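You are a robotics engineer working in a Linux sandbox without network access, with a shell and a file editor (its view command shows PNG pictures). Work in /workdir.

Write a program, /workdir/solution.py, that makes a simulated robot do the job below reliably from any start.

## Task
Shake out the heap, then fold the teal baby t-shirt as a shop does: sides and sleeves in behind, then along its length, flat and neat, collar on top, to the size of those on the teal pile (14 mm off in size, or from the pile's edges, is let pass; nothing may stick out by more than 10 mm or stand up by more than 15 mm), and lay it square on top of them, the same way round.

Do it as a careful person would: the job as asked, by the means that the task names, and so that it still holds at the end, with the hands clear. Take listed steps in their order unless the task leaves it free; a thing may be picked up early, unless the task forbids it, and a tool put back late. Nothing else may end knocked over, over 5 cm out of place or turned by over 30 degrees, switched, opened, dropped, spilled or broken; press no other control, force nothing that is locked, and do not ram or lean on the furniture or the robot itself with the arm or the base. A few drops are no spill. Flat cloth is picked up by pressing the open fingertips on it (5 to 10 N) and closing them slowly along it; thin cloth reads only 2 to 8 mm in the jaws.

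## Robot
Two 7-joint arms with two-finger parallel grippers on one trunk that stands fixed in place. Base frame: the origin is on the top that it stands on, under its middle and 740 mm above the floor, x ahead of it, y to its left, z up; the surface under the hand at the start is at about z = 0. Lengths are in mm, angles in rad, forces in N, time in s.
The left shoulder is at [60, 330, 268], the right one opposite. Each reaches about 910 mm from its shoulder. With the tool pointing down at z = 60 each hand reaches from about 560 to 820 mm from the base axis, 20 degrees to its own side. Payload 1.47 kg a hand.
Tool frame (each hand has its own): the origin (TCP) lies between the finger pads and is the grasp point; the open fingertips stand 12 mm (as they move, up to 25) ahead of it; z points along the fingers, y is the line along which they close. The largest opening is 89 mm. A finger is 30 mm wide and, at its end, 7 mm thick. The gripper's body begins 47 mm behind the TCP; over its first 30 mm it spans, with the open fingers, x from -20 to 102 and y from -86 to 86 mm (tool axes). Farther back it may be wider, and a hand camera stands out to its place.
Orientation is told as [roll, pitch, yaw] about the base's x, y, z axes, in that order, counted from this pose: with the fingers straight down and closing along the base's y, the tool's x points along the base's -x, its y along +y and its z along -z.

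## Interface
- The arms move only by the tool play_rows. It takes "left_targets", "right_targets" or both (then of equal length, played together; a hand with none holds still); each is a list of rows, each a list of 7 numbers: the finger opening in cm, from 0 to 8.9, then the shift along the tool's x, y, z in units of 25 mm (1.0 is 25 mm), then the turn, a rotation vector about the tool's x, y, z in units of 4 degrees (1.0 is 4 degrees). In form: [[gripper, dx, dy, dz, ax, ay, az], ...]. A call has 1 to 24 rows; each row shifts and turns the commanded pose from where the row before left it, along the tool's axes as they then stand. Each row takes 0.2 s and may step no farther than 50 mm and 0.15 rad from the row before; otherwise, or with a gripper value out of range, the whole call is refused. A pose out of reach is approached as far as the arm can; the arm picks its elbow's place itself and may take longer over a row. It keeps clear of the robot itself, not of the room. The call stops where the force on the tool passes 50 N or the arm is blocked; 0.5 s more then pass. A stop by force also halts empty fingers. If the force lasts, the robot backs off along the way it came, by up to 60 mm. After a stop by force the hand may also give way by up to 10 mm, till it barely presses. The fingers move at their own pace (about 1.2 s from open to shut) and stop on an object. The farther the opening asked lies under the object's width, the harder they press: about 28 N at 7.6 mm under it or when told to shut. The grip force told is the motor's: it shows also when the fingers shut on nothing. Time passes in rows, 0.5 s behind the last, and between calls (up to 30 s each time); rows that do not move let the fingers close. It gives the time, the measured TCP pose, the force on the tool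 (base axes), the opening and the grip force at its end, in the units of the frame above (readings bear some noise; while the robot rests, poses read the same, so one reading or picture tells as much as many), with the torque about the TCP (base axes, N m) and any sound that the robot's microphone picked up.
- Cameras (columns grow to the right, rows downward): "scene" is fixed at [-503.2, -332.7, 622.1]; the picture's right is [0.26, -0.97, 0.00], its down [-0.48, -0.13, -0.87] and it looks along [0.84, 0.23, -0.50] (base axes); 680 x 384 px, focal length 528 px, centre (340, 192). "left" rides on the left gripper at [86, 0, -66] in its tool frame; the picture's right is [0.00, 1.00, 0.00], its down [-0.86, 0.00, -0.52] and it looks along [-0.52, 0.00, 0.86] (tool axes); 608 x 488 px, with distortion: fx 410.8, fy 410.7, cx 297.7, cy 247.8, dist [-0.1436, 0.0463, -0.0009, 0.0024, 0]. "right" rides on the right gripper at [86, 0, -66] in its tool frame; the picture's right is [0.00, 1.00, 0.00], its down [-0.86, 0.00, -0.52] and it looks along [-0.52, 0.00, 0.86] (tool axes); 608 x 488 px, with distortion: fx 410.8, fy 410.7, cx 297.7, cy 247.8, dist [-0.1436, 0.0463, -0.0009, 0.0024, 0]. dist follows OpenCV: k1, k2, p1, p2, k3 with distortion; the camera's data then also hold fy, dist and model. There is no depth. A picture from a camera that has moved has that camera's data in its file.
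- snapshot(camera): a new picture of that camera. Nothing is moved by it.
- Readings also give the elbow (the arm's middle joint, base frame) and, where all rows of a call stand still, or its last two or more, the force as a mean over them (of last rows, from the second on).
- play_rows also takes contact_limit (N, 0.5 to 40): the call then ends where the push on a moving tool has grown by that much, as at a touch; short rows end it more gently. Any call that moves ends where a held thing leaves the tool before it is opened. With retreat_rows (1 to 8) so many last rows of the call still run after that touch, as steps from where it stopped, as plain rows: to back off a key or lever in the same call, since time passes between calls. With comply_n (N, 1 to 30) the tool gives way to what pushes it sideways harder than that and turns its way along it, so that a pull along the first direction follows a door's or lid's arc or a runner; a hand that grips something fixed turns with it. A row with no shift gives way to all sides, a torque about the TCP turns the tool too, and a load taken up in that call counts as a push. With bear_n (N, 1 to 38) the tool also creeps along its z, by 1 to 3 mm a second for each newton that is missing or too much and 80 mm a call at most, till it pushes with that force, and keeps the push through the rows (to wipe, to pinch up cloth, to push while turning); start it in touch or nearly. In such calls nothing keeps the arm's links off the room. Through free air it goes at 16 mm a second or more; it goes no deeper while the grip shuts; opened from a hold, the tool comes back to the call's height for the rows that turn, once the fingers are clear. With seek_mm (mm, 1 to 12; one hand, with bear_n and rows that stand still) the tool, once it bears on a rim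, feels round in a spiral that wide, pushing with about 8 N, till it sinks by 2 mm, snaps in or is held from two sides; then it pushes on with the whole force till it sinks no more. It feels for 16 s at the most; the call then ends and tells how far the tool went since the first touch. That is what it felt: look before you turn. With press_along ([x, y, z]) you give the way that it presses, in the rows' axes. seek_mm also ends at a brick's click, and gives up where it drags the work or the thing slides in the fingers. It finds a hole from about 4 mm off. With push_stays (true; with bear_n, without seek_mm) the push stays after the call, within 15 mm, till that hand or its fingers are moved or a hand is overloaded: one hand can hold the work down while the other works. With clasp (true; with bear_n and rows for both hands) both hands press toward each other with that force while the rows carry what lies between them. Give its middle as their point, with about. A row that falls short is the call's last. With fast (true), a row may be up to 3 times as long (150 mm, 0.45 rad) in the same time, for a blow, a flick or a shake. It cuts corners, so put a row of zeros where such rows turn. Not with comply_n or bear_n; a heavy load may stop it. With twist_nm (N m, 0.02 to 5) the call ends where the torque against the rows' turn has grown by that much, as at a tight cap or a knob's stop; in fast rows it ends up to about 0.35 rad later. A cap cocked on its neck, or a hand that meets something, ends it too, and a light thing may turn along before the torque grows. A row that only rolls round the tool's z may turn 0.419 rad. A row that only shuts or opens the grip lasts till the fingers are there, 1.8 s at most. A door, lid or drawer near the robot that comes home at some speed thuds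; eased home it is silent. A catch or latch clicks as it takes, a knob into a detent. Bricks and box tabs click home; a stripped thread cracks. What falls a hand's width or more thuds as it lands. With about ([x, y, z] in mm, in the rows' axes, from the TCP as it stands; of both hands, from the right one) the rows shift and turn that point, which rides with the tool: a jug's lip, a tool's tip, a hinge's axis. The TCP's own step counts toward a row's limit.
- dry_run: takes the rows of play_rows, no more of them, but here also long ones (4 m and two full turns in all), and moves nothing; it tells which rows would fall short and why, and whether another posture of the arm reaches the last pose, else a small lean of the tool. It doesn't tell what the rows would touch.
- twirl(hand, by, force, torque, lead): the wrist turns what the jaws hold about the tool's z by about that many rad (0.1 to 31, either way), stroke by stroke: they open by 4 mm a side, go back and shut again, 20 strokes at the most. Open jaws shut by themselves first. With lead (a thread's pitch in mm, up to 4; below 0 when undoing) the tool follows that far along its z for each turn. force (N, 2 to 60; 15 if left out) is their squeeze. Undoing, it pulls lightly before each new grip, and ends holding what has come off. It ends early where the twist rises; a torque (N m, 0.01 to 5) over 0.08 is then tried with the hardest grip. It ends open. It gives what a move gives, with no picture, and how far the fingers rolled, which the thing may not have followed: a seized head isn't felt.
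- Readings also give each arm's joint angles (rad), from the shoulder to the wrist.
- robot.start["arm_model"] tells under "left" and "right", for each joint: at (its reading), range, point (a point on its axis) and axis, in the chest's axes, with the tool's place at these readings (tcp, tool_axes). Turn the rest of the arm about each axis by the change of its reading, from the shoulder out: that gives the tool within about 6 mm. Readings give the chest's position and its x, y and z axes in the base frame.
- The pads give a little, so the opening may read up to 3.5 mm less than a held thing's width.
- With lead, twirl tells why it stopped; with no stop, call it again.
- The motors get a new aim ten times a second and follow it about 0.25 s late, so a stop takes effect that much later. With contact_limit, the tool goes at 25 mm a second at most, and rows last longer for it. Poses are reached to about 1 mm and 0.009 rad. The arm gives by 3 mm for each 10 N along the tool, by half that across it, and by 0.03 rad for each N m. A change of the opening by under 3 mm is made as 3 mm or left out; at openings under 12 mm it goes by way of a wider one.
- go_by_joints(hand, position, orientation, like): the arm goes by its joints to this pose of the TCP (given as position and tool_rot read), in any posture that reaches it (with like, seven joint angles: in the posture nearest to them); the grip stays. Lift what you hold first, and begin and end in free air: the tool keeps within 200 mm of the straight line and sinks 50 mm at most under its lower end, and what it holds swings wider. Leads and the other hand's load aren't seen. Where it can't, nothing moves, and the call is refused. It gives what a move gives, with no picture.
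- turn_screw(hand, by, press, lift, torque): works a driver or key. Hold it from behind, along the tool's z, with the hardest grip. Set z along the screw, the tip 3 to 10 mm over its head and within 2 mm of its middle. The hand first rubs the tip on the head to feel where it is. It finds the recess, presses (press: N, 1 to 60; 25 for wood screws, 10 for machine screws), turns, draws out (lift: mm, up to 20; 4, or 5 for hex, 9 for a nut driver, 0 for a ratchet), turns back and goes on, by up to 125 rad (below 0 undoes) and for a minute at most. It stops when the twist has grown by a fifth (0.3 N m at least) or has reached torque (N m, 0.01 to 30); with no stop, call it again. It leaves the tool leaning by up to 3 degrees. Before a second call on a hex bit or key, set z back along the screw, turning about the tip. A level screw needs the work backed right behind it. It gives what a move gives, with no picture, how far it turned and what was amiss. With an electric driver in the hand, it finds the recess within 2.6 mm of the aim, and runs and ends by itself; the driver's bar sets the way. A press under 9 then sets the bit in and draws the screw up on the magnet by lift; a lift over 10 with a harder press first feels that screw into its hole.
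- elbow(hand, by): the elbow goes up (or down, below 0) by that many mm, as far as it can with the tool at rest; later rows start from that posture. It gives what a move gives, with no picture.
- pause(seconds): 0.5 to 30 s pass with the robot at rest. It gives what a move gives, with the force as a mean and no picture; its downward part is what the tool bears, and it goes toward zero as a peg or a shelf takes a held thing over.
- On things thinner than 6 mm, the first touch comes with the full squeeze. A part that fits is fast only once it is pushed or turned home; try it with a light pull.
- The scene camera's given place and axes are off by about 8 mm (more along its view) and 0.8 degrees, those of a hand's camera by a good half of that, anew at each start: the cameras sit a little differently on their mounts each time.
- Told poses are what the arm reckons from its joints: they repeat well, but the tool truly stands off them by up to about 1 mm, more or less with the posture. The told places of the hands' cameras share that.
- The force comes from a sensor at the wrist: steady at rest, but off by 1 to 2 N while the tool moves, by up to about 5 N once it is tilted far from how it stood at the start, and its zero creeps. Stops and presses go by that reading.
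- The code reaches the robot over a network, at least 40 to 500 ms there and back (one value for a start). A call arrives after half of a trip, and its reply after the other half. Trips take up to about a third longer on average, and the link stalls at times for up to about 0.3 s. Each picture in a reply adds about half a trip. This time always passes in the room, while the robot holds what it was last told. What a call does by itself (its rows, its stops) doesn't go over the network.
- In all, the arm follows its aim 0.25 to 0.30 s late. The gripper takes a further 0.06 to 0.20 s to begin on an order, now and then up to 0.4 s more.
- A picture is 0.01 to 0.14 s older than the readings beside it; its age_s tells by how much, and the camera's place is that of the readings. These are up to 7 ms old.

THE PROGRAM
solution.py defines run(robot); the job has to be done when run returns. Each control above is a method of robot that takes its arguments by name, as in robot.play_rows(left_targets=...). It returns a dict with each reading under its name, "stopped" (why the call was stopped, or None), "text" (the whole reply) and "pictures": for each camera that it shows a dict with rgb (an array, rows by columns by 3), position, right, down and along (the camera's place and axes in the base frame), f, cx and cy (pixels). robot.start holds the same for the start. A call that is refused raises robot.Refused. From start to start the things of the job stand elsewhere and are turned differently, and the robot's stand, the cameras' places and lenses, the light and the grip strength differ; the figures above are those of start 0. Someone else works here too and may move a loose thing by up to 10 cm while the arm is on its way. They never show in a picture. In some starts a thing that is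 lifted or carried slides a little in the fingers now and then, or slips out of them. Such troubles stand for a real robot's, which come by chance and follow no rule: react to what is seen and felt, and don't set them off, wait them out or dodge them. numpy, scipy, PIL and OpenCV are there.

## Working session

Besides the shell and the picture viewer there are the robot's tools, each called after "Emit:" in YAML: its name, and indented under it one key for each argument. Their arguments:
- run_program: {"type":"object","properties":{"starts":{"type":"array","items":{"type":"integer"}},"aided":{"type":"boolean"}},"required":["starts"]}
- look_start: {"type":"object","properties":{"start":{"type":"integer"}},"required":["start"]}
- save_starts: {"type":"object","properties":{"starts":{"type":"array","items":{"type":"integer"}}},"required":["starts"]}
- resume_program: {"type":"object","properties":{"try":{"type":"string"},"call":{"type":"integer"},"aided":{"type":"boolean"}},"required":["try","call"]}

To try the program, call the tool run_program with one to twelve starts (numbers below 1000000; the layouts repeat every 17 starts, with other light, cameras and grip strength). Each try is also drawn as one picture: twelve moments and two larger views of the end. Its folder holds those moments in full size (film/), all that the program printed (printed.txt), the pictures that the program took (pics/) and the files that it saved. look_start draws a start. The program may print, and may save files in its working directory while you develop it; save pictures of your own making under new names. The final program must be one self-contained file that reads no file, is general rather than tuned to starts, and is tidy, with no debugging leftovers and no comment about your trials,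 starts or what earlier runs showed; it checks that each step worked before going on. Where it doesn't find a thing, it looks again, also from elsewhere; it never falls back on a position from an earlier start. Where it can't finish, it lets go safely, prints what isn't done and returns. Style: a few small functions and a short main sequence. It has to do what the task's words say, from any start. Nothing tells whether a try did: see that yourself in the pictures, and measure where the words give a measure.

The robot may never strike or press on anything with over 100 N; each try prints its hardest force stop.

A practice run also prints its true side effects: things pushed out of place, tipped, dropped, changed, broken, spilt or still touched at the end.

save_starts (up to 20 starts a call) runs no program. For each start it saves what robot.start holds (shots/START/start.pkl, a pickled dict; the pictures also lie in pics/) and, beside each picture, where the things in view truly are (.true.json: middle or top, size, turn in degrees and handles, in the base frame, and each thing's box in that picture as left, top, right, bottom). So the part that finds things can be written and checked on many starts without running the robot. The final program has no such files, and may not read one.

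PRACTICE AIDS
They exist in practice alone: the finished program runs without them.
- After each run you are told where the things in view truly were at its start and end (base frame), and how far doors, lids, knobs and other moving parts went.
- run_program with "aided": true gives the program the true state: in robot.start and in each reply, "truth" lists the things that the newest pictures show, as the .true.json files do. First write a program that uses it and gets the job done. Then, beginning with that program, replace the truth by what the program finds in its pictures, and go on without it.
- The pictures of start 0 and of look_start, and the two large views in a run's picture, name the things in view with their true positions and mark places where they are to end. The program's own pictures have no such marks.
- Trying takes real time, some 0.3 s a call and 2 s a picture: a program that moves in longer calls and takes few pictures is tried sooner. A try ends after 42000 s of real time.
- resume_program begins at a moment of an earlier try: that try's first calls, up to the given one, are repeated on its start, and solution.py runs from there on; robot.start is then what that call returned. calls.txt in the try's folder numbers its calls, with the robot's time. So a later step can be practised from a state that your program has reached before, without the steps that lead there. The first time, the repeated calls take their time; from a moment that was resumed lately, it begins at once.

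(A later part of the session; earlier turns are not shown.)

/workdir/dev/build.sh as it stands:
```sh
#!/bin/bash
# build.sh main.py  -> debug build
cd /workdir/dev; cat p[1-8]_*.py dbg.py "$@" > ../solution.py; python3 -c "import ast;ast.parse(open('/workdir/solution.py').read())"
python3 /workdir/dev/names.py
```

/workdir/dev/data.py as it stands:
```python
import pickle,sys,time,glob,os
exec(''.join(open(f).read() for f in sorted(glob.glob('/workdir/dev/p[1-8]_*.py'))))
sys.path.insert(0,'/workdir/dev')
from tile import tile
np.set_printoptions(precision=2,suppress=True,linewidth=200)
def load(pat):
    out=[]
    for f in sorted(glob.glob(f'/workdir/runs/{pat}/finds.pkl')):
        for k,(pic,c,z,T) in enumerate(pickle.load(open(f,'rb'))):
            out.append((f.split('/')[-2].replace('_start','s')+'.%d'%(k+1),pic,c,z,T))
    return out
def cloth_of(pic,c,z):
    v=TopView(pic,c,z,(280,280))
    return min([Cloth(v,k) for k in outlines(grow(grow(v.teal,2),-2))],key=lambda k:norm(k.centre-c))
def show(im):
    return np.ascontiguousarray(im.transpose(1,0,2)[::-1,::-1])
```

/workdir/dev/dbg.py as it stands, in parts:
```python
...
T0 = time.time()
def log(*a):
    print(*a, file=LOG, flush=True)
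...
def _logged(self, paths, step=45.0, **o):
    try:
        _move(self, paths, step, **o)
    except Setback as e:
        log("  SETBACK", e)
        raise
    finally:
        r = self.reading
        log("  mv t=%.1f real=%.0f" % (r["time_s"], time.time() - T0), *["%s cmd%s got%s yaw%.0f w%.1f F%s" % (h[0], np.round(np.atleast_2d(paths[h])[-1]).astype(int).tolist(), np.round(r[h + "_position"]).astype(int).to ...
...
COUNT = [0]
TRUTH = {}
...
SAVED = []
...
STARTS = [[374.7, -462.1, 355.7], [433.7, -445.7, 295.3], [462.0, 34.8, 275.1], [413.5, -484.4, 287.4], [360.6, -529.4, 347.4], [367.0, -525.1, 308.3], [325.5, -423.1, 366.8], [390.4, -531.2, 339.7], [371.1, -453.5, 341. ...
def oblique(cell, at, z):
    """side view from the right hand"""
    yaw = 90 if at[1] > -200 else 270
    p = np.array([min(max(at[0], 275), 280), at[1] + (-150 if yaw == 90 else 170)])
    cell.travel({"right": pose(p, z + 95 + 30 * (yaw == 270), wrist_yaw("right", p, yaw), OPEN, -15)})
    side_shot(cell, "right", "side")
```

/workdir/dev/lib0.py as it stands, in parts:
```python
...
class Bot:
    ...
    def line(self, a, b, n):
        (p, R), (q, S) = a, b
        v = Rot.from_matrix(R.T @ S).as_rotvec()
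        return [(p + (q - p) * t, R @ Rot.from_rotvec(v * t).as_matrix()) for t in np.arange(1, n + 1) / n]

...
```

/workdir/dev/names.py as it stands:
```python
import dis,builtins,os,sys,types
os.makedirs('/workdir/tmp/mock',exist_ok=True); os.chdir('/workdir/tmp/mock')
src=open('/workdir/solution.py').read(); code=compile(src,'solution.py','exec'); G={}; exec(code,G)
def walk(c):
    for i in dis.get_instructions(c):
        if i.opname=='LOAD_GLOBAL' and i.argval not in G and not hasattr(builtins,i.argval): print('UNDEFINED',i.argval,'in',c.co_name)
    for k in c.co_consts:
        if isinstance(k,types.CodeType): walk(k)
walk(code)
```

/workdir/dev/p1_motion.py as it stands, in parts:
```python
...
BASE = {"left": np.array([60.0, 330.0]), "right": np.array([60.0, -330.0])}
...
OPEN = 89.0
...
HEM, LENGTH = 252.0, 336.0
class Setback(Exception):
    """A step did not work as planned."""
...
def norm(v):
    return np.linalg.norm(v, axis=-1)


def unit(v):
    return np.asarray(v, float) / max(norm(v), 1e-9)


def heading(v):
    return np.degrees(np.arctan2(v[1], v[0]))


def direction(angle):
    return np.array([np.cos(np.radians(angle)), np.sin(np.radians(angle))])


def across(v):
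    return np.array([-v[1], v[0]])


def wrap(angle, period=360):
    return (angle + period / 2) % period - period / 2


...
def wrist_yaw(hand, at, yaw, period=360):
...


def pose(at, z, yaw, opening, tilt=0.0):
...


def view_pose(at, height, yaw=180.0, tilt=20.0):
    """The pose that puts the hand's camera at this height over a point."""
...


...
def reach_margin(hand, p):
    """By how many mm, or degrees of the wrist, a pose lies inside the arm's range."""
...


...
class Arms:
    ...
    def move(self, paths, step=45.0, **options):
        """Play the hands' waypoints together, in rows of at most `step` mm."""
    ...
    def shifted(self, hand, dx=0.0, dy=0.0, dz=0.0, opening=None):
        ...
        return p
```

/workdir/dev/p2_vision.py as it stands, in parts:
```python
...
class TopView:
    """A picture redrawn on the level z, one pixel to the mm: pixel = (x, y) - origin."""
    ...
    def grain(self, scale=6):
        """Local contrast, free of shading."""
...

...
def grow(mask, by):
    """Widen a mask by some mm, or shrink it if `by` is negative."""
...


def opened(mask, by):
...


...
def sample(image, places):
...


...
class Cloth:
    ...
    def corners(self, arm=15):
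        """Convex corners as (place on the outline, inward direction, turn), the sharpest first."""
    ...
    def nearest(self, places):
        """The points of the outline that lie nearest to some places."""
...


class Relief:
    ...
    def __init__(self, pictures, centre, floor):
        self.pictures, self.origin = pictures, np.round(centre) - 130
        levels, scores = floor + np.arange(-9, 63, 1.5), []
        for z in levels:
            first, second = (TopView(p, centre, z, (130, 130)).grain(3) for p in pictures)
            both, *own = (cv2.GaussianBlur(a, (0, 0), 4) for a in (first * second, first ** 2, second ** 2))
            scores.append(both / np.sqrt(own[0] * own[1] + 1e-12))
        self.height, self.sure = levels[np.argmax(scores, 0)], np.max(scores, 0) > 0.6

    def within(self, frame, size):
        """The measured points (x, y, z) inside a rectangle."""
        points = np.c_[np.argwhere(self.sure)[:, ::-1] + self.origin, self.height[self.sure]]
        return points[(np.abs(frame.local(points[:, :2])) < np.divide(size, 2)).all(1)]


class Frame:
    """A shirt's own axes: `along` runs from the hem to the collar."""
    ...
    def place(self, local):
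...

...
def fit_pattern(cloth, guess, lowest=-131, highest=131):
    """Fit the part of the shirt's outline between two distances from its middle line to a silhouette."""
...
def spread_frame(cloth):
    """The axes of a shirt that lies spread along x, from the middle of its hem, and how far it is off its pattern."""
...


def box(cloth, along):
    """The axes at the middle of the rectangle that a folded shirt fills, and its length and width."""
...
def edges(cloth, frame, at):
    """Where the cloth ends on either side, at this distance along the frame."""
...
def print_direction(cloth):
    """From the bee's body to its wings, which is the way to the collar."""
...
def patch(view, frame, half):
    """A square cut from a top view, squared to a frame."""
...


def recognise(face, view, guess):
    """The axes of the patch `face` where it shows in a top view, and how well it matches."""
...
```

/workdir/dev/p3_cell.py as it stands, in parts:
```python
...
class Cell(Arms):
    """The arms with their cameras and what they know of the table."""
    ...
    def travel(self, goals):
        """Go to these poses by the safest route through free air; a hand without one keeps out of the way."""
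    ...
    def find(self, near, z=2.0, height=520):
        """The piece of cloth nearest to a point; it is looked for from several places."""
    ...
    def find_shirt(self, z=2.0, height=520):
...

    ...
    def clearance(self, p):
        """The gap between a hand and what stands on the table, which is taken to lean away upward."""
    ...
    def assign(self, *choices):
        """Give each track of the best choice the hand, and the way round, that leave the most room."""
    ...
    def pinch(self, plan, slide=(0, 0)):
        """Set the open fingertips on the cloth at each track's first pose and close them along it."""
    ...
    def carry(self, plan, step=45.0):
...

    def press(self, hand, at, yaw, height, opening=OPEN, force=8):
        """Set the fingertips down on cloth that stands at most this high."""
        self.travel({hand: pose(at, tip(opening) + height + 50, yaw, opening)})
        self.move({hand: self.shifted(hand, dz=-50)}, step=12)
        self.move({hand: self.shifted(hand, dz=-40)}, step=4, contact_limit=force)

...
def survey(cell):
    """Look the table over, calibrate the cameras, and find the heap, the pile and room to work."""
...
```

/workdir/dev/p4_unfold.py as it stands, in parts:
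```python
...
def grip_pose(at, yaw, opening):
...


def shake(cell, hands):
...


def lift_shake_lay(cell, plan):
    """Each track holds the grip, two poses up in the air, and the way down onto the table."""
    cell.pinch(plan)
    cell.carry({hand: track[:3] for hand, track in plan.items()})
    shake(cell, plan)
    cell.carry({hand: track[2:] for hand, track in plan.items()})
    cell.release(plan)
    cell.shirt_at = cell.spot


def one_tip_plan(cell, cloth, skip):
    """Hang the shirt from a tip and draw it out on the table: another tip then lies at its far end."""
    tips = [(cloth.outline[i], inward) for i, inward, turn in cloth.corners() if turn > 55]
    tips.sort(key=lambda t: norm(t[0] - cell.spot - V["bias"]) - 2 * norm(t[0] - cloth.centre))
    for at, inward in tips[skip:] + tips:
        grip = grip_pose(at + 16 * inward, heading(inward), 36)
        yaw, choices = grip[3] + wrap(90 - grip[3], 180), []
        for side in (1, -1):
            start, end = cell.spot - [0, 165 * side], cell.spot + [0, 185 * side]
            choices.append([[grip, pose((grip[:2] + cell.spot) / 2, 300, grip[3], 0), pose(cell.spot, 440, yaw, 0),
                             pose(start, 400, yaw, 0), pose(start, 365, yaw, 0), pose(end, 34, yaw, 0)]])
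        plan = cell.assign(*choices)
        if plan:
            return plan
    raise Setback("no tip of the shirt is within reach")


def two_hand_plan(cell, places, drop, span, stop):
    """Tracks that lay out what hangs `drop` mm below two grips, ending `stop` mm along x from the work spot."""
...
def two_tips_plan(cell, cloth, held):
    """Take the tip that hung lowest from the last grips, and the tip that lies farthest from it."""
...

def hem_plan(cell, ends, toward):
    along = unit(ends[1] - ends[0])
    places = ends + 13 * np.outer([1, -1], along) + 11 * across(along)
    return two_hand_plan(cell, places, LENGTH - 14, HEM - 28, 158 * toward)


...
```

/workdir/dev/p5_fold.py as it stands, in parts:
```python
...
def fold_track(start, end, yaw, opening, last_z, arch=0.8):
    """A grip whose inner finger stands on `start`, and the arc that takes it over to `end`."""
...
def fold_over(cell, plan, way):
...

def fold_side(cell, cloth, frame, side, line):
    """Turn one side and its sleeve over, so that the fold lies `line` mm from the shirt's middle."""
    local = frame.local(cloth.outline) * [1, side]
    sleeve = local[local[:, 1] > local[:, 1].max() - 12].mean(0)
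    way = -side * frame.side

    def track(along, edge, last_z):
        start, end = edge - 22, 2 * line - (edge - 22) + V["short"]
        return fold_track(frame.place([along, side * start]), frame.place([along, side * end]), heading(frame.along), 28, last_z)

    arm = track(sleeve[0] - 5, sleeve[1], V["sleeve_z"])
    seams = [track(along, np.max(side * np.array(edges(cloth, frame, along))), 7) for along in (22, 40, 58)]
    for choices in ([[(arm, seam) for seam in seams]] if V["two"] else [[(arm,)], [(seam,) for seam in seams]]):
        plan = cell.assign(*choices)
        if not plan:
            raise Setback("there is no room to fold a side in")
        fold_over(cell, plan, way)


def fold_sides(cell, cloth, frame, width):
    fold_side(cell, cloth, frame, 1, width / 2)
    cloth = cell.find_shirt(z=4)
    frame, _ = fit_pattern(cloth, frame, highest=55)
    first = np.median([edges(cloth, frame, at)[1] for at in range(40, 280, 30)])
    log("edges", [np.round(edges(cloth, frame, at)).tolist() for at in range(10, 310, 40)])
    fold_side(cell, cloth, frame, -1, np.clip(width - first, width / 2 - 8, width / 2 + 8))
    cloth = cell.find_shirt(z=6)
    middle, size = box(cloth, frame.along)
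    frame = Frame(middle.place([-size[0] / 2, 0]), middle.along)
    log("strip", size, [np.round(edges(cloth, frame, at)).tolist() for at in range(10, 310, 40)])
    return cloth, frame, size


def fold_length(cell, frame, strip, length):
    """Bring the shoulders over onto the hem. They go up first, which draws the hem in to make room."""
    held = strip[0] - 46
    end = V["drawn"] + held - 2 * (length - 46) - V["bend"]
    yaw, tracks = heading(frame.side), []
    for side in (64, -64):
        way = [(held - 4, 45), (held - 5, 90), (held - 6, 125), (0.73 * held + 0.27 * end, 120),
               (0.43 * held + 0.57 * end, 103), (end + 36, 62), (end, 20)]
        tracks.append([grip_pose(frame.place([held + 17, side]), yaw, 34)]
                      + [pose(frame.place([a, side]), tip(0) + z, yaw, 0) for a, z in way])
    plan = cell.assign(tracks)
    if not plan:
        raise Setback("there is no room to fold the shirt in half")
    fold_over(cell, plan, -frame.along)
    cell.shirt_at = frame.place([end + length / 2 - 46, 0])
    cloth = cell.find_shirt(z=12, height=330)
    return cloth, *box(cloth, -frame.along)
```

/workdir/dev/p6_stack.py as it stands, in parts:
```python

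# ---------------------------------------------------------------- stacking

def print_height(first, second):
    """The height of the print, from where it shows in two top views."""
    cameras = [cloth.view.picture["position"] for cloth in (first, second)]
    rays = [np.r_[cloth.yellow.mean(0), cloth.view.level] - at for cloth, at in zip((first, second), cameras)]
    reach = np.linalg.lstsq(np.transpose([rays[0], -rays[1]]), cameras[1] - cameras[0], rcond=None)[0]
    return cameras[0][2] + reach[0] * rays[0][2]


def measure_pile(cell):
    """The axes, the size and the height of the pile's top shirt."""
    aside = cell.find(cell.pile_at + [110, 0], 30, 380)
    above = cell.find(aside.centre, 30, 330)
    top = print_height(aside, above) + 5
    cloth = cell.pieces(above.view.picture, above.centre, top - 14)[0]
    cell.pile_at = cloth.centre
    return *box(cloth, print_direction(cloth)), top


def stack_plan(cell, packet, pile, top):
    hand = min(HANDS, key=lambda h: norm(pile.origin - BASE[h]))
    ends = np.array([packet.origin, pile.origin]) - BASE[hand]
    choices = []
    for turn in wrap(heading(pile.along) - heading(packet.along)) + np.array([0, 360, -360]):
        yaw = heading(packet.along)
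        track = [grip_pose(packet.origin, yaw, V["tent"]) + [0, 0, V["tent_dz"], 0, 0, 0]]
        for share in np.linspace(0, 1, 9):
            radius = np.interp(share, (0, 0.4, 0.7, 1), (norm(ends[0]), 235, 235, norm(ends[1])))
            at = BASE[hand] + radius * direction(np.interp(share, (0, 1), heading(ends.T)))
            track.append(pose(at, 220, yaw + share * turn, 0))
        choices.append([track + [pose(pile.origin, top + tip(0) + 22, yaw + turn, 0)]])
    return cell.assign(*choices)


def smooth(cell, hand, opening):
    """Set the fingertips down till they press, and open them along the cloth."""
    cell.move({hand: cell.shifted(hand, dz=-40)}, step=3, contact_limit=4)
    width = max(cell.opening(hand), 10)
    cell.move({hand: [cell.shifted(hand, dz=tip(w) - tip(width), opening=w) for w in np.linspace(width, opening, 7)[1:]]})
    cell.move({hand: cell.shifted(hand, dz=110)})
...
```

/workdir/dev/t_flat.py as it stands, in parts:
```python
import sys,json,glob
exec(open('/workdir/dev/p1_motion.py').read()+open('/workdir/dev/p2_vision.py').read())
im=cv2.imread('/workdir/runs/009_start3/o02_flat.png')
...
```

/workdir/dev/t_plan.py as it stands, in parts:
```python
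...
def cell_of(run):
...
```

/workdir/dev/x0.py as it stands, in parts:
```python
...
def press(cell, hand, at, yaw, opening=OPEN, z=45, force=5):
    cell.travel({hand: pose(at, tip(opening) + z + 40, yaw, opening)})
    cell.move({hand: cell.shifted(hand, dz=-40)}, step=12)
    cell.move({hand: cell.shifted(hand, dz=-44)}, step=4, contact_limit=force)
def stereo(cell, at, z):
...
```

```bash
cd /workdir; cat > dev/ed.py <<'E'
def sub(path, old, new):
    path='/workdir/dev/'+path
    s=open(path).read(); assert old in s,(path,old); open(path,'w').write(s.replace(old,new))
def between(path, a, b, new):
    path='/workdir/dev/'+path
    s=open(path).read(); i=s.index(a); j=s.index(b,i) if b else len(s); open(path,'w').write(s[:i]+new+s[j:])
E
cd dev; python3 - <<'E'
from ed import *
P='p2_vision.py'
between(P,'        levels, scores = floor','    def within','''        levels, scores = floor + np.arange(-9, 63, 1.5), []
        for z in levels:
            views = [TopView(p, centre, z, (130, 130)) for p in pictures]
            first, second = (view.grain(3) * grow(view.seen, -8) for view in views)
            both, *own = (cv2.GaussianBlur(a, (0, 0), 4) for a in (first * second, first ** 2, second ** 2))
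            scores.append(both / np.sqrt(own[0] * own[1] + 1e-12))
        self.height, self.sure = levels[np.argmax(scores, 0)], opened(np.max(scores, 0) > 0.65, 5)

''')
P='p4_unfold.py'
sub(P,'''    tips = [(cloth.outline[i], inward) for i, inward, turn in cloth.corners() if turn > 55]
    tips.sort(key=lambda t: norm(t[0] - cell.spot - V["bias"]) - 2 * norm(t[0] - cloth.centre))
    for at, inward in tips[skip:] + tips:
        grip = grip_pose(at + 16 * inward, heading(inward), 36)
''','''    def promise(corner):
        stitched = np.take(cloth.stitched, corner[0] + np.arange(-20, 21), mode="wrap").mean()
        return 100 * stitched + corner[2] / 2 + norm(cloth.outline[corner[0]] - cloth.centre)

    tips = sorted(cloth.corners(), key=promise, reverse=True)
    for i, inward, _ in tips[skip % 3:] + tips:
        grip = grip_pose(cloth.outline[i] + 16 * inward, heading(inward), 36)
''')
between(P,'def hem_plan',None,'''def hem_plan(cell, ends):
    """Lift the shirt by its hem and lay it down on its other face, which opens the sleeves."""
    along = unit(ends[1] - ends[0])
    places = ends + 13 * np.outer([1, -1], along) + 11 * across(along)
    return two_hand_plan(cell, places, LENGTH - 14, HEM - 28, -158 * np.sign(along[1]))


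def spread_face_down(cell):
    """Shake the shirt out until it lies flat with its print underneath."""
    done, held = [], None
    for attempt in range(V["lays"]):
        cloth = cell.find_shirt()
        frame, misfit = spread_frame(cloth)
        sleeves = np.abs(np.percentile(frame.local(cloth.outline)[:, 1], [0, 100]))
        log("sleeves", sleeves.round())
        if not cloth.face_up and misfit < 15 and sleeves.min() > 188 - 9 * done.count("hem"):
            return cloth, frame
        hem = cloth.nearest(frame.place([[-20, 146], [-20, -146]])) if misfit < 20 else cloth.hem()
        way, plan = "hem", None if hem is None else hem_plan(cell, hem)
        if not plan and done and done[-3:] != ["tips"] * 3:
            way, plan = "tips", two_tips_plan(cell, cloth, held)
        if not plan:
            way, plan = "tip", one_tip_plan(cell, cloth, done.count("tip"))
        done.append(way)
        log("WAY", way)
        lift_shake_lay(cell, plan, V["shake"] or misfit >= 20)
        held = np.array([track[-1, :2] for track in plan.values()])
    raise Setback("the shirt would not spread out flat")
''')
sub(P,'def lift_shake_lay(cell, plan):','def lift_shake_lay(cell, plan, shaken):')
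sub(P,'    shake(cell, plan)\n','    if shaken:\n        shake(cell, plan)\n')
P='p5_fold.py'
between(P,'def fold_side(','def fold_length','''def fold_side(cell, cloth, frame, side, line):
    """Turn one side and its sleeve over; `line` gives the fold's distance from the middle along the shirt."""
    local = frame.local(cloth.outline) * [1, side]
    sleeve = local[local[:, 1] > local[:, 1].max() - 12].mean(0)

    def track(along, edge, slack, last_z):
        start, end = edge - 22, 2 * line(along) - (edge - 22) + slack
        return fold_track(frame.place([along, side * start]), frame.place([along, side * end]), heading(frame.along), 28, last_z)

    arm = track(sleeve[0] - 5, sleeve[1], V["short"], V["sleeve_z"])
    seams = [track(along, np.max(side * np.array(edges(cloth, frame, along))), V["hem_short"], 7) for along in (22, 40, 58)]
    plan = cell.assign(*[(arm, seam) for seam in seams])
    if not plan:
        raise Setback("there is no room to fold a side in")
    fold_over(cell, plan, -side * frame.side)


def fold_sides(cell, cloth, frame, width):
    fold_side(cell, cloth, frame, 1, lambda along: width / 2)
    cloth = cell.find_shirt(z=4)
    frame, _ = fit_pattern(cloth, frame, highest=55)
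    stations = np.arange(20, 290, 30)
    first = np.poly1d(np.polyfit(stations, [edges(cloth, frame, at)[1] for at in stations], 1))
    log("edges", [np.round(edges(cloth, frame, at)).astype(int).tolist() for at in range(10, 310, 40)])
    fold_side(cell, cloth, frame, -1, lambda along: np.clip(width - first(along), width / 2 - 8, width / 2 + 8))
    cloth = cell.find_shirt(z=6)
    middle, size = box(cloth, frame.along)
    frame = Frame(middle.place([-size[0] / 2, 0]), middle.along)
    log("strip", size.round(), [np.round(edges(cloth, frame, at)).astype(int).tolist() for at in range(10, 310, 40)])
    return cloth, frame, size


''')
sub(P,'''    cloth = cell.find_shirt(z=12, height=330)
    return cloth, *box(cloth, -frame.along)''','''    return find_packet(cell)''')
sub(P,'def fold_length','''def find_packet(cell):
    cloth = cell.find_shirt(z=12, height=330)
    return cloth, *box(cloth, print_direction(cloth))


def fold_length''')
open('p6_stack.py','w').write('''

# ---------------------------------------------------------------- stacking

def measure_pile(cell):
    """The axes, the size and the height of the pile's top shirt."""
    cell.pile_at = cell.find(cell.pile_at, 30, 380).centre
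    relief = cell.relief(cell.pile_at, 10)
    top = np.percentile(relief.within(Frame(cell.pile_at, [1, 0]), [120, 120])[:, 2], 90)
    cloth = cell.find(cell.pile_at, top - 13, 330)
    return *box(cloth, print_direction(cloth)), top


def slide(cell, start, goal, height, force=8):
    """Press on the folded shirt with open fingers, and shift and turn it from one frame to another."""
    turn = wrap(heading(goal.along) - heading(start.along))
    plan = cell.assign(*[[np.linspace(pose(start.origin, height, yaw, OPEN), pose(goal.origin, height, yaw + turn, OPEN), 7)]
                         for yaw in heading(start.along) + np.array([90, 135, 45, 0])])
    if not plan:
        raise Setback("there is no room to turn the shirt")
    for hand, track in plan.items():
        cell.press(hand, track[0], track[0, 3], height + 20, force=force)
        cell.move({hand: cell.at[hand] + track[1:] - track[0]}, step=25)
        cell.move({hand: cell.shifted(hand, dz=90)})


def drag_plan(cell, packet, width, pile, top):
    """Take the packet by the side that faces the pile, draw it round the arm's base and up onto the pile."""
    side = np.sign(pile.side @ (pile.origin - packet.origin))
    base = min(BASE.values(), key=lambda at: norm(pile.origin - at))
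    held, yaw = width / 2 - 34, heading(packet.along)
    turn = wrap(heading(pile.along) - yaw)
    ramp = [(-125, 88), (-85, 92), (-40, 95), (-10, 95), (V["over"] - 10, 72), (V["over"] + 16, 40)]
    climb = [pose(pile.place([0, side * (held + s - 31)]), top + z, yaw + turn, 0) for s, z in ramp[1:]]
    start = packet.place([0, side * (held + 20)])
    ends = np.array([start, climb[0][:2]]) - base
    track = [grip_pose(packet.place([0, side * (held + 22)]), yaw, 44) + [0, 0, 1, 0, 0, 0]]
    for share in np.linspace(0, 0.875, 8):
        radius = np.interp(share, (0, 0.45, 0.75, 1), (norm(ends[0]), 200, 180, norm(ends[1])))
        at = base + radius * direction(np.interp(share, (0, 1), heading(ends.T)))
        track.append(pose(at, np.interp(share, (0, 0.3, 0.7), (60, 90, top + 85)), yaw + turn * np.clip(2 * share - 0.8, 0, 1), 0))
    return cell.assign([track + climb]), side


def drag_onto(cell, packet, width, pile, top):
    plan, side = drag_plan(cell, packet, width, pile, top)
    if not plan:
        raise Setback("the pile is out of reach")
    cell.pinch(plan, -side * 20 * packet.side)
    cell.carry(plan, step=22)
    way = side * pile.side
    cell.move({hand: [cell.shifted(hand, *(10 * way), opening=25), cell.shifted(hand, *(22 * way), opening=45),
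                      cell.shifted(hand, *(30 * way), 90, 45)] for hand in plan})


def stack(cell, packet, pile, top):
    stage = Frame(cell.spot - [10, 40], [1, 0])
    slide(cell, packet, stage, 25)
    cell.shirt_at = stage.origin
    cloth, packet, size = find_packet(cell)
    log("staged", packet.origin.round(), round(heading(packet.along)), size.round())
    face = patch(TopView(cloth.view.picture, packet.origin, 22), packet, 65)
    drag_onto(cell, packet, size[1], pile, top)
    goal = Frame(pile.origin + 5 * unit(pile.origin - packet.origin), pile.along)
    for _ in range(3):
        cloth = cell.find(pile.origin, top + 10, 330)
        now, score = recognise(face, TopView(cloth.view.picture, pile.origin, top + 22), pile)
        turn = wrap(heading(goal.along) - heading(now.along))
        log("ON PILE", goal.local(now.origin).round(), round(turn), round(score, 2))
        if abs(turn) < 2.5 and norm(now.origin - goal.origin) < 5:
            break
        shift = goal.origin - now.origin
        slide(cell, now, Frame(goal.origin + V["play"] * unit(shift) * (norm(shift) > 4), direction(heading(goal.along) + 3 * np.sign(turn) * (abs(turn) > 2))), top + 25, V["force"])
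    for k in range(3):
        relief = cell.relief(goal.origin, top)
        points = relief.within(goal, size - 16)
        peak = points[points[:, 2] >= np.percentile(points[:, 2], 99.5)]
        at = peak[norm(peak[:, :2] - np.median(peak[:, :2], axis=0)).argmin()]
        log("RELIEF", np.percentile(points[:, 2] - top, [10, 50, 90, 99.5]).round(), goal.local(at[:2]).round())
        draw_relief(relief, top)
        if k < 2:
            cell.press("right", at, wrist_yaw("right", at, heading(pile.along) + 90, 180), top + 45, 20, 10)
            cell.move({"right": cell.shifted("right", dz=90)})
''')
s=open('dbg.py').read()
s=s.replace('''        log("  SETBACK", e)
''','''        log("  SETBACK", e, "|", self.reading["text"][:900].replace("\\n", " "), self.reading["left_joint angles"], self.reading["right_joint angles"])
''')
s+='''
def draw_relief(r, floor):
    col = cv2.applyColorMap(np.clip((r.height - floor) * 6, 0, 255).astype(np.uint8), cv2.COLORMAP_JET); col[~r.sure] = 0
    COUNT[0] += 1
    cv2.imwrite("o%02d_h.png" % COUNT[0], cv2.resize(col, (520, 520)).transpose(1, 0, 2)[::-1, ::-1])
    SAVED.extend((p, r.origin + 130, floor, dict(TRUTH)) for p in r.pictures)
    pickle.dump(SAVED, open("finds.pkl", "wb"))
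'''
open('dbg.py','w').write(s)
E
cat > m4.py <<'E'
V = dict(short=8, hem_short=0, sleeve_z=10, bend=14, drawn=58, lays=8, shake=True, over=31, play=6, force=5,
         flicks=[(55, 0, 30), (-55, 0, 30), (55, 0, 30), (-55, 0, 30), (0, 0, 70), (0, 0, -50), (0, 0, 70), (0, 0, -50)])
def run(robot):
    k = int(np.argmin(norm(np.array(STARTS) - robot.start["right_position"])))
    V["shake"] = k % 2 == 0
    log(k, V)
    cell = Cell(robot)
    try:
        survey(cell)
        log("survey", cell.shirt_at, cell.pile_at, cell.spot)
        pickle.dump(dict(mount=cell.mount, table=cell.table, room=cell.room.astype(np.float16), spot=cell.spot, pile_at=cell.pile_at), open("cell.pkl", "wb"))
        pile, pile_size, top = measure_pile(cell)
        log("pile", pile.origin.round(), round(heading(pile.along)), pile_size.round(), top)
        cloth, frame = spread_face_down(cell)
        log("FLAT")
        cloth, frame, size = fold_sides(cell, cloth, frame, pile_size[1])
        cloth, packet, size = fold_length(cell, frame, size, pile_size[0])
        log("packet", size.round())
        stack(cell, packet, pile, top)
        oblique(cell, pile.origin, top)
    except Setback as e:
        print("SETBACK", e)
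    print("t", cell.reading["time_s"], "real", round(time.time() - T0))
E
./build.sh m4.py; cat t_plan.py
```

```text
exec(open('/workdir/dev/data.py').read())
exec(open('/workdir/dev/m3.py').read().split('def run')[0])
log=print
def cell_of(run):
    s=int(run.split('start')[1])%17
    class R: start=pickle.load(open(f'/workdir/shots/{s}/start.pkl','rb'))
    c=Cell(R()); c.__dict__.update(pickle.load(open(f'/workdir/runs/{run}/cell.pkl','rb'))); c.room=c.room.astype(float); c.spot=work_spot(c); return c
def pr(t,p):
    if p: print('  ok',t,round(c.least),{h[0]:q[[0,-1],:5].round().astype(int).tolist() for h,q in p.items()}); return
    print('  FAIL',t,round(c.least))
    for h,q in c.best.items():
        print('     ',h,q[0,:4].round(),'reach',[int(reach_margin(h,x)) for x in q],'post',[int(post_margin(x)) for x in q],'room',[int(c.clearance(x)) for x in q])
    if len(c.best)==2: print('      pair',[int(pair_margin(a,b)) for a,b in zip(c.best['left'],c.best['right'])])
if __name__=='__main__':
  for s in (1,3,4):
    c=cell_of(f'019_start{s}'); print(c.spot)
    for name,pic,cen,z,T in load(f'019_start{s}')[:7]:
        t0=time.time()
        cl=cloth_of(pic,cen,z); f,m=spread_frame(cl); print(name,round(cl.hem_score,2),round(m,1))
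        if name.endswith('.1'):
            pile,size=box(cl,print_direction(cl))
            for a in (1,-1): pr('stack',stack_plan(c,Frame([250+a*40,0],[a,0]),pile,40))
        elif name.endswith('.2'):
            for b in ([0,0],[0,-250]): V['bias']=b; pr('tip',one_tip_plan(c,cl,0))
        elif m<22: pr('sh',shoulder_plan(c,cl,f)); cl.face_up=not cl.face_up; pr('sh',shoulder_plan(c,cl,f))
        elif f: pr('hem',hem_plan(c,cl))
        else: pr('ends',two_tips_plan(c,cl,name.endswith('.4')))
    print(time.time()-t0)
```

```bash
cd /workdir/dev; python3 - <<'E'
from ed import *
between('p6_stack.py','    ramp = [','    start = packet','''    ramp = [(-116, 92), (-71, 95), (-41, 95), (-10, 72), (16, 40)]
    climb = [pose(pile.place([0, side * (held + s)]), top + z, yaw + turn, 0) for s, z in ramp]
''')
s=open('t_plan.py').read(); s=s[:s.index("if __name__")].replace('m3.py','m4.py'); open('t_plan.py','w').write(s)
E
cat > t_p4.py <<'E'
exec(open('/workdir/dev/t_plan.py').read())
c=cell_of('022_start10')
for s,(x,y,h) in {0:(245,-573,-9),1:(184,-528,27),4:(218,-594,-21),5:(179,-545,-28),6:(202,-480,-6),7:(167,-495,-19),8:(191,-510,26),9:(222,-595,26),16:(233,-581,37)}.items():
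    c.pile_at=np.array([x,y]); t=time.time()
    p,side=drag_plan(c,Frame([245,-40],[1,0]),165,Frame([x,y],direction(h)),39)
    print(s,side,round(c.least),round(time.time()-t,2))
    for hd,q in c.best.items():
        print('    ',hd,'reach',[int(reach_margin(hd,x)) for x in q],'room',[int(c.clearance(x)) for x in q], 'tilt',q[:,4].astype(int))
    if s in (1,5): print(q.round().astype(int)[:,:4].tolist())
c.at={'left':pose([401,-33],141,2,24),'right':pose([187,30],144,182,24)}
c.swing=lambda st,n: print({h:p.round().tolist() for h,p in st.items()},n)
t=time.time(); c.travel({'left':view_pose([260,0],520)}); print(time.time()-t)
E
python3 t_p4.py
```

```text
0 -1.0 9 0.02
     right reach [74, 83, 63, 46, 31, 23, 25, 24, 53, 91, 115, 132, 142, 150] room [132, 140, 118, 65, 24, 23, 36, 55, 55, 61, 64, 64, 41, 9] tilt [0 0 0 0 0 0 0 0 0 0 0 0 0 0]
1 -1.0 9 0.02
     right reach [74, 83, 63, 46, 31, 23, 25, 24, 20, 22, 53, 75, 87, 97] room [132, 140, 110, 52, 10, 22, 44, 54, 54, 51, 64, 64, 41, 9] tilt [0 0 0 0 0 0 0 0 0 0 0 0 0 0]
[[245, -110, 26, 180], [245, -109, 60, 180], [271, -172, 72, 180], [279, -234, 85, 180], [271, -291, 96, 180], [256, -340, 107, 185], [241, -382, 118, 192], [217, -418, 124, 199], [187, -447, 124, 206], [153, -468, 131, 207], [174, -508, 134, 207], [187, -535, 134, 207], [201, -562, 111, 207], [213, -585, 79, 207]]
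4 -1.0 9 0.02
     right reach [74, 83, 63, 46, 31, 23, 25, 24, 56, 97, 118, 134, 142, 148] room [132, 140, 114, 60, 17, 22, 40, 57, 56, 61, 64, 64, 41, 9] tilt [0 0 0 0 0 0 0 0 0 0 0 0 0 0]
5 -1.0 9 0.02
     right reach [74, 83, 63, 46, 31, 23, 25, 24, 36, 54, 69, 82, 84, 86] room [132, 140, 115, 61, 19, 22, 41, 57, 54, 61, 64, 64, 41, 9] tilt [0 0 0 0 0 0 0 0 0 0 0 0 0 0]
[[245, -110, 26, 180], [245, -109, 60, 180], [268, -167, 72, 180], [275, -225, 85, 180], [268, -278, 96, 180], [257, -323, 107, 174], [246, -362, 118, 167], [227, -397, 124, 160], [225, -441, 124, 153], [211, -485, 131, 152], [190, -525, 134, 152], [175, -552, 134, 152], [161, -579, 111, 152], [149, -602, 79, 152]]
6 -1.0 9 0.02
     right reach [74, 83, 63, 46, 31, 23, 25, 24, 21, 24, 40, 53, 55, 56] room [132, 140, 123, 78, 41, 28, 35, 48, 52, 48, 64, 64, 41, 9] tilt [0 0 0 0 0 0 0 0 0 0 0 0 0 0]
7 -1.0 9 0.02
     right reach [74, 83, 63, 46, 31, 23, 25, 24, 19, 20, 34, 46, 46, 46] room [132, 140, 119, 70, 29, 24, 36, 54, 49, 41, 63, 64, 41, 9] tilt [0 0 0 0 0 0 0 0 0 0 0 0 0 0]
8 -1.0 9 0.02
     right reach [74, 83, 63, 46, 31, 23, 25, 24, 17, 16, 45, 66, 77, 87] room [132, 140, 113, 58, 16, 23, 41, 54, 53, 41, 64, 64, 41, 9] tilt [0 0 0 0 0 0 0 0 0 0 0 0 0 0]
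9 -1.0 9 0.02
     right reach [74, 83, 63, 46, 31, 23, 25, 24, 46, 75, 113, 139, 157, 171] room [132, 140, 110, 51, 8, 22, 45, 62, 54, 61, 64, 64, 41, 9] tilt [0 0 0 0 0 0 0 0 0 0 0 0 0 0]
16 -1.0 9 0.02
     right reach [74, 83, 63, 46, 31, 23, 25, 24, 44, 70, 108, 134, 151, 157] room [132, 140, 110, 52, 9, 23, 46, 63, 54, 61, 64, 64, 41, 9] tilt [0 0 0 0 0 0 0 0 0 0 0 0 0 0]
{'left': [401.0, -33.0, 430.0, 2.0, 0.0, 24.0], 'right': [187.0, 30.0, 280.0, 182.0, 0.0, 24.0]} 4
{'left': [260.0, 460.0, 430.0, 180.0, 0.0, 89.0], 'right': [260.0, -460.0, 340.0, 180.0, 0.0, 89.0]} 10
{'left': [202.0, 0.0, 430.0, 180.0, 20.0, 89.0], 'right': [260.0, -460.0, 340.0, 180.0, 0.0, 89.0]} 10
{'left': [202.0, 0.0, 429.0, 180.0, 20.0, 89.0], 'right': [260.0, -460.0, 340.0, 180.0, 0.0, 89.0]} 10
0.0958259105682373
```

```bash
cd /workdir/dev; python3 - <<'E'
from ed import *
between('p6_stack.py','    start = packet.place','    return cell.assign([track + climb])','''    start, track = packet.place([0, side * (held + 20)]), [grip_pose(packet.place([0, side * (held + 22)]), yaw, 44) + [0, 0, 1, 0, 0, 0]]
    asides = np.outer(np.arange(-72, 73, 4), across(unit(climb[0][:2] - start)))
    for share in np.linspace(0, 0.875, 8):
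        options = start + share * (climb[0][:2] - start) + asides * (share > 0)
        room = np.minimum(sample(cell.room, options - cell.map_origin), 105) + 3 * np.minimum(norm(options - base) - 174, 0)
        track.append(pose(options[np.argmax(room - 0.2 * norm(asides))], np.interp(share, (0, 0.3, 0.6), (60, 95, top + 85)),
                          yaw + turn * np.clip(2 * share - 0.8, 0, 1), 0))
''')
E
sed -i 's/if s in (1,5)/if s in (0,1,5,16)/; /^c.at=/,$d' t_p4.py; python3 t_p4.py | cut -c1-330
```

```text
0 -1.0 9 0.02
     right reach [74, 83, 54, 35, 19, 19, 25, 30, 54, 91, 115, 132, 142, 150] room [132, 140, 129, 86, 55, 41, 46, 54, 54, 61, 64, 64, 41, 9] tilt [0 0 0 0 0 0 0 0 0 0 0 0 0 0]
[[245, -110, 26, 180], [245, -108, 60, 180], [246, -158, 75, 180], [248, -208, 89, 180], [241, -258, 102, 180], [242, -308, 114, 178], [240, -357, 124, 176], [233, -407, 124, 174], [242, -457, 124, 171], [256, -506, 131, 171], [249, -551, 134, 171], [244, -580, 134, 171], [239, -611, 111, 171], [235, -637, 79, 171]]
1 -1.0 9 0.02
     right reach [74, 83, 49, 22, 19, 17, 26, 28, 22, 22, 53, 75, 87, 97] room [132, 140, 129, 89, 64, 47, 45, 55, 54, 51, 64, 64, 41, 9] tilt [ 0  0  0  0 -4  0  0  0  0  0  0  0  0  0]
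[[245, -110, 26, 180], [245, -108, 60, 180], [234, -153, 75, 180], [222, -198, 89, 180], [216, -244, 103, 180], [238, -298, 114, 185], [242, -347, 124, 192], [234, -393, 124, 199], [204, -433, 124, 206], [153, -468, 131, 207], [174, -508, 134, 207], [187, -535, 134, 207], [201, -562, 111, 207], [213, -585, 79, 207]]
4 -1.0 9 0.02
     right reach [74, 83, 51, 29, 16, 17, 27, 37, 64, 97, 118, 134, 142, 148] room [132, 140, 126, 82, 51, 43, 48, 71, 54, 61, 64, 64, 41, 9] tilt [0 0 0 0 0 0 0 0 0 0 0 0 0 0]
5 -1.0 9 0.02
     right reach [74, 83, 52, 29, 15, 19, 24, 26, 30, 54, 69, 82, 84, 86] room [132, 140, 132, 96, 67, 44, 48, 59, 54, 61, 64, 64, 41, 9] tilt [0 0 0 0 0 0 0 0 0 0 0 0 0 0]
[[245, -110, 26, 180], [245, -108, 60, 180], [241, -156, 75, 180], [236, -203, 89, 180], [232, -250, 102, 180], [240, -298, 114, 174], [239, -346, 124, 167], [231, -392, 124, 160], [215, -438, 124, 153], [211, -485, 131, 152], [190, -525, 134, 152], [175, -552, 134, 152], [161, -579, 111, 152], [149, -602, 79, 152]]
6 -1.0 9 0.02
     right reach [74, 83, 58, 38, 25, 17, 25, 25, 26, 24, 40, 53, 55, 56] room [132, 140, 139, 108, 81, 59, 48, 43, 49, 48, 64, 64, 41, 9] tilt [0 0 0 0 0 0 0 0 0 0 0 0 0 0]
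7 -1.0 9 0.02
     right reach [74, 83, 55, 33, 17, 21, 25, 24, 27, 20, 34, 46, 46, 46] room [132, 140, 135, 102, 71, 53, 44, 50, 54, 41, 63, 64, 41, 9] tilt [0 0 0 0 0 0 0 0 0 0 0 0 0 0]
8 -1.0 9 0.02
     right reach [74, 83, 51, 26, 8, 19, 24, 26, 25, 16, 45, 66, 77, 87] room [132, 140, 131, 94, 59, 51, 48, 53, 54, 41, 64, 64, 41, 9] tilt [0 0 0 0 0 0 0 0 0 0 0 0 0 0]
9 -1.0 9 0.02
     right reach [74, 83, 47, 20, 11, 16, 26, 23, 41, 75, 113, 139, 157, 171] room [132, 140, 126, 86, 56, 45, 51, 62, 54, 61, 64, 64, 41, 9] tilt [0 0 0 0 0 0 0 0 0 0 0 0 0 0]
16 -1.0 9 0.02
     right reach [74, 83, 47, 21, 11, 16, 25, 24, 38, 70, 108, 134, 151, 157] room [132, 140, 127, 87, 58, 45, 53, 64, 54, 61, 64, 64, 41, 9] tilt [0 0 0 0 0 0 0 0 0 0 0 0 0 0]
[[245, -110, 26, 180], [245, -108, 60, 180], [238, -161, 75, 180], [232, -213, 89, 180], [233, -266, 102, 180], [239, -320, 114, 187], [236, -373, 124, 197], [213, -423, 124, 206], [199, -475, 124, 215], [192, -527, 131, 217], [219, -563, 134, 217], [238, -587, 134, 217], [256, -612, 111, 217], [272, -633, 79, 217]]
```

```bash
cd /workdir; dev/build.sh m4.py; ls runs/024_start10/pics | tr '\n' ' '; echo; ls runs/025_start10/pics | tr '\n' ' '; cat > dev/smoke.sh <<'E'
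cd /workdir; python3 dev/mock.py 10 022_start10:0~8,8,8,9,9,10,11,12,13,14,15,16,18 025_start10:1,9,8,7 024_start10:12,13,12,13,12,13; grep -v "  mv" tmp/mock/log.txt | cut -c1-200 | tail -${1:-12}
E
dev/smoke.sh 50
```

```text
118_left.json 118_left.png 122_right.json 122_right.png 127_right.json 127_right.png 139_left.json 139_left.png 143_right.json 143_right.png 148_right.json 148_right.png 156_left.json 156_left.png 158_left.json 158_left.png 160_left.json 160_left.png 162_left.json 162_left.png 164_left.json 164_left.png 169_right.json 169_right.png 173_right.json 173_right.png 177_right.json 177_right.png 181_right.json 181_right.png 
118_left.json 118_left.png 131_left.json 131_left.png 140_left.json 140_left.png 142_left.json 142_left.png 144_left.json 144_left.png 146_left.json 146_left.png 148_left.json 148_left.png 154_right.json 154_right.png 166_right.json 166_right.png 178_right.json 178_right.png bash: dev/smoke.sh: Permission denied
```

```bash
cd /workdir; chmod +x dev/smoke.sh; dev/smoke.sh 50
```

```text
SETBACK the shirt would not spread out flat
t 188.80000000000013 real 14
10 {'short': 8, 'hem_short': 0, 'sleeve_z': 10, 'bend': 14, 'drawn': 58, 'lays': 8, 'shake': True, 'over': 31, 'play': 6, 'force': 5, 'flicks': [(55, 0, 30), (-55, 0, 30), (55, 0, 30), (-55, 0, 30), (
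survey [ 126.86458333 -105.62673611] [ 180.6318408  -535.27197347] [256.   0.]
find 1 [ 185. -533.] 25793 whole up hem None 0.74 misfit 122.5
find 2 [ 182. -534.] 25328 whole up hem None 0.74 misfit 125.2
pile [ 183. -534.] -4 [174. 159.] 40.0
find 3 [ 128. -106.] 21243 whole up hem None 0.74 misfit 106.8
sleeves [81. 80.]
  assign least 33 {'left': [204.0, -151.0, 25.0, 123.0]}
WAY tip
find 4 [243.  38.] 35052 whole  hem None 0.74 misfit 79.3
sleeves [79. 80.]
  assign least 11 {'right': [209.0, -104.0, 26.0, 262.0], 'left': [254.0, 222.0, 26.0, 82.0]}
WAY tips
find 5 [280.   8.] 65672 whole  hem [[144.0, 117.0], [176.0, -138.0]] 1.0 misfit 55.6
sleeves [171. 189.]
  assign least 8 {'left': [156.0, 105.0, 26.0, 262.0], 'right': [186.0, -124.0, 26.0, 112.0]}
WAY hem
find 6 [245.   1.] 91607 whole  hem [[80.0, 124.0], [83.0, -129.0]] 1.0 misfit 10.4
sleeves [172. 167.]
  assign least 8 {'left': [91.0, 111.0, 26.0, 256.0], 'right': [94.0, -114.0, 26.0, 106.0]}
WAY hem
find 7 [268.   1.] 92553 whole  hem [[100.0, 122.0], [102.0, -133.0]] 1.0 misfit 8.6
sleeves [163. 205.]
  assign least 8 {'left': [111.0, 109.0, 26.0, 256.0], 'right': [113.0, -119.0, 26.0, 106.0]}
WAY hem
find 8 [264. -32.] 72135 whole  hem [[100.0, 80.0], [102.0, -133.0]] 0.98 misfit 23.3
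sleeves [139. 110.]
  assign least 6 {'left': [111.0, 67.0, 26.0, 256.0], 'right': [113.0, -118.0, 26.0, 106.0]}
WAY hem
find 9 [260.  -3.] 55072 whole  hem None 0.74 misfit 46.6
sleeves [92. 86.]
  assign least -3 {'right': [107.0, -84.0, 26.0, 221.0], 'left': [414.0, 68.0, 26.0, 11.0]}
WAY tips
find 10 [214.  -7.] 30120 whole up hem None 0.74 misfit 117.1
sleeves [118. 102.]
  assign least 33 {'left': [150.0, -86.0, 25.0, 51.0]}
WAY tip
```

```bash
cd /workdir; sed -i 's/top - 13, 330/top - 20, 330/' dev/p6_stack.py; dev/build.sh m4.py; sed -i 's/12,13,14,15/12,13,13,14,15/' dev/smoke.sh; dev/smoke.sh 32
```

```text
t 289.60000000000014 real 23
find 7 [245.   1.] 91607 whole  hem [[80.0, 124.0], [83.0, -129.0]] 1.0 misfit 10.4
sleeves [172. 167.]
  assign least 8 {'left': [91.0, 111.0, 26.0, 256.0], 'right': [94.0, -114.0, 26.0, 106.0]}
WAY hem
find 8 [268.   1.] 92553 whole  hem [[100.0, 122.0], [102.0, -133.0]] 1.0 misfit 8.6
sleeves [163. 205.]
FLAT
  assign least 8 {'right': [339.0, 187.0, 26.0, 180.0], 'left': [141.0, 118.0, 26.0, 180.0]}
find 9 [264. -32.] 71500 whole  hem [[102.0, 80.0], [103.0, -132.0]] 0.98 misfit 24.5
edges [[-126, 88], [-126, 88], [-127, 83], [-127, 83], [-128, 81], [-156, 80], [-163, 77], [-144, 80]]
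  assign least 20 {'right': [337.0, -155.0, 26.0, 181.0], 'left': [141.0, -125.0, 26.0, 181.0]}
find 10 [260.  -3.] 54189 whole  hem None 0.74 misfit 46.9
strip [340. 162.] [[-88, 88], [-87, 88], [-84, 84], [-82, 83], [-81, 81], [-78, 79], [-78, 76], [-80, 78]]
  assign least 1 {'left': [405.0, 67.0, 25.0, 272.0], 'right': [410.0, -60.0, 25.0, 92.0]}
find 11 [214.  -7.] 28305 whole up hem None 0.74 misfit 120.2
packet [172. 173.]
  assign least 37 {'right': [212.0, -6.0, 25.0, 92.0]}
find 12 [247. -34.] 28782 whole up hem None 0.74 misfit 121.4
staged [249. -34.] -3 [173. 176.]
  assign least 10 {'right': [244.0, -110.0, 26.0, 177.0]}
find 13 [ 178. -537.] 29281 whole up hem None 0.74 misfit 120.8
ON PILE [-0.  3.] -13 0.91
  assign least -5 {'right': [182.0, -536.0, 65.0, 99.0]}
find 14 [ 178. -537.] 29242 whole up hem None 0.74 misfit 121.1
ON PILE [0. 2.] -3 0.92
  assign least -5 {'right': [183.0, -537.0, 65.0, 89.0]}
find 15 [ 176. -536.] 29119 whole up hem None 0.74 misfit 121.3
ON PILE [-5.  2.] -3 0.91
  assign least -5 {'right': [178.0, -537.0, 65.0, 89.0]}
RELIEF [ 9. 16. 24. 32.] [-52. -67.]
RELIEF [ 9. 16. 24. 32.] [-52. -67.]
RELIEF [ 9. 16. 24. 32.] [-52. -67.]
```

```bash
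cd /workdir/dev; python3 - <<'E'
from ed import *
sub('p6_stack.py','track[0, 3], height + 20, force','track[0, 3], height, force')
sub('p6_stack.py','slide(cell, packet, stage, 25)','slide(cell, packet, stage, 42)')
sub('p6_stack.py','top + 25, V["force"]','top + 42, V["force"]')
sub('p3_cell.py','dz=-40)}, step=4, contact_limit','dz=-44)}, step=4, contact_limit')
E
./build.sh m4.py; ./smoke.sh 2
```

```text
t 290.8000000000002 real 23
RELIEF [ 9. 16. 24. 32.] [-52. -67.]
RELIEF [ 9. 16. 24. 32.] [-52. -67.]
```

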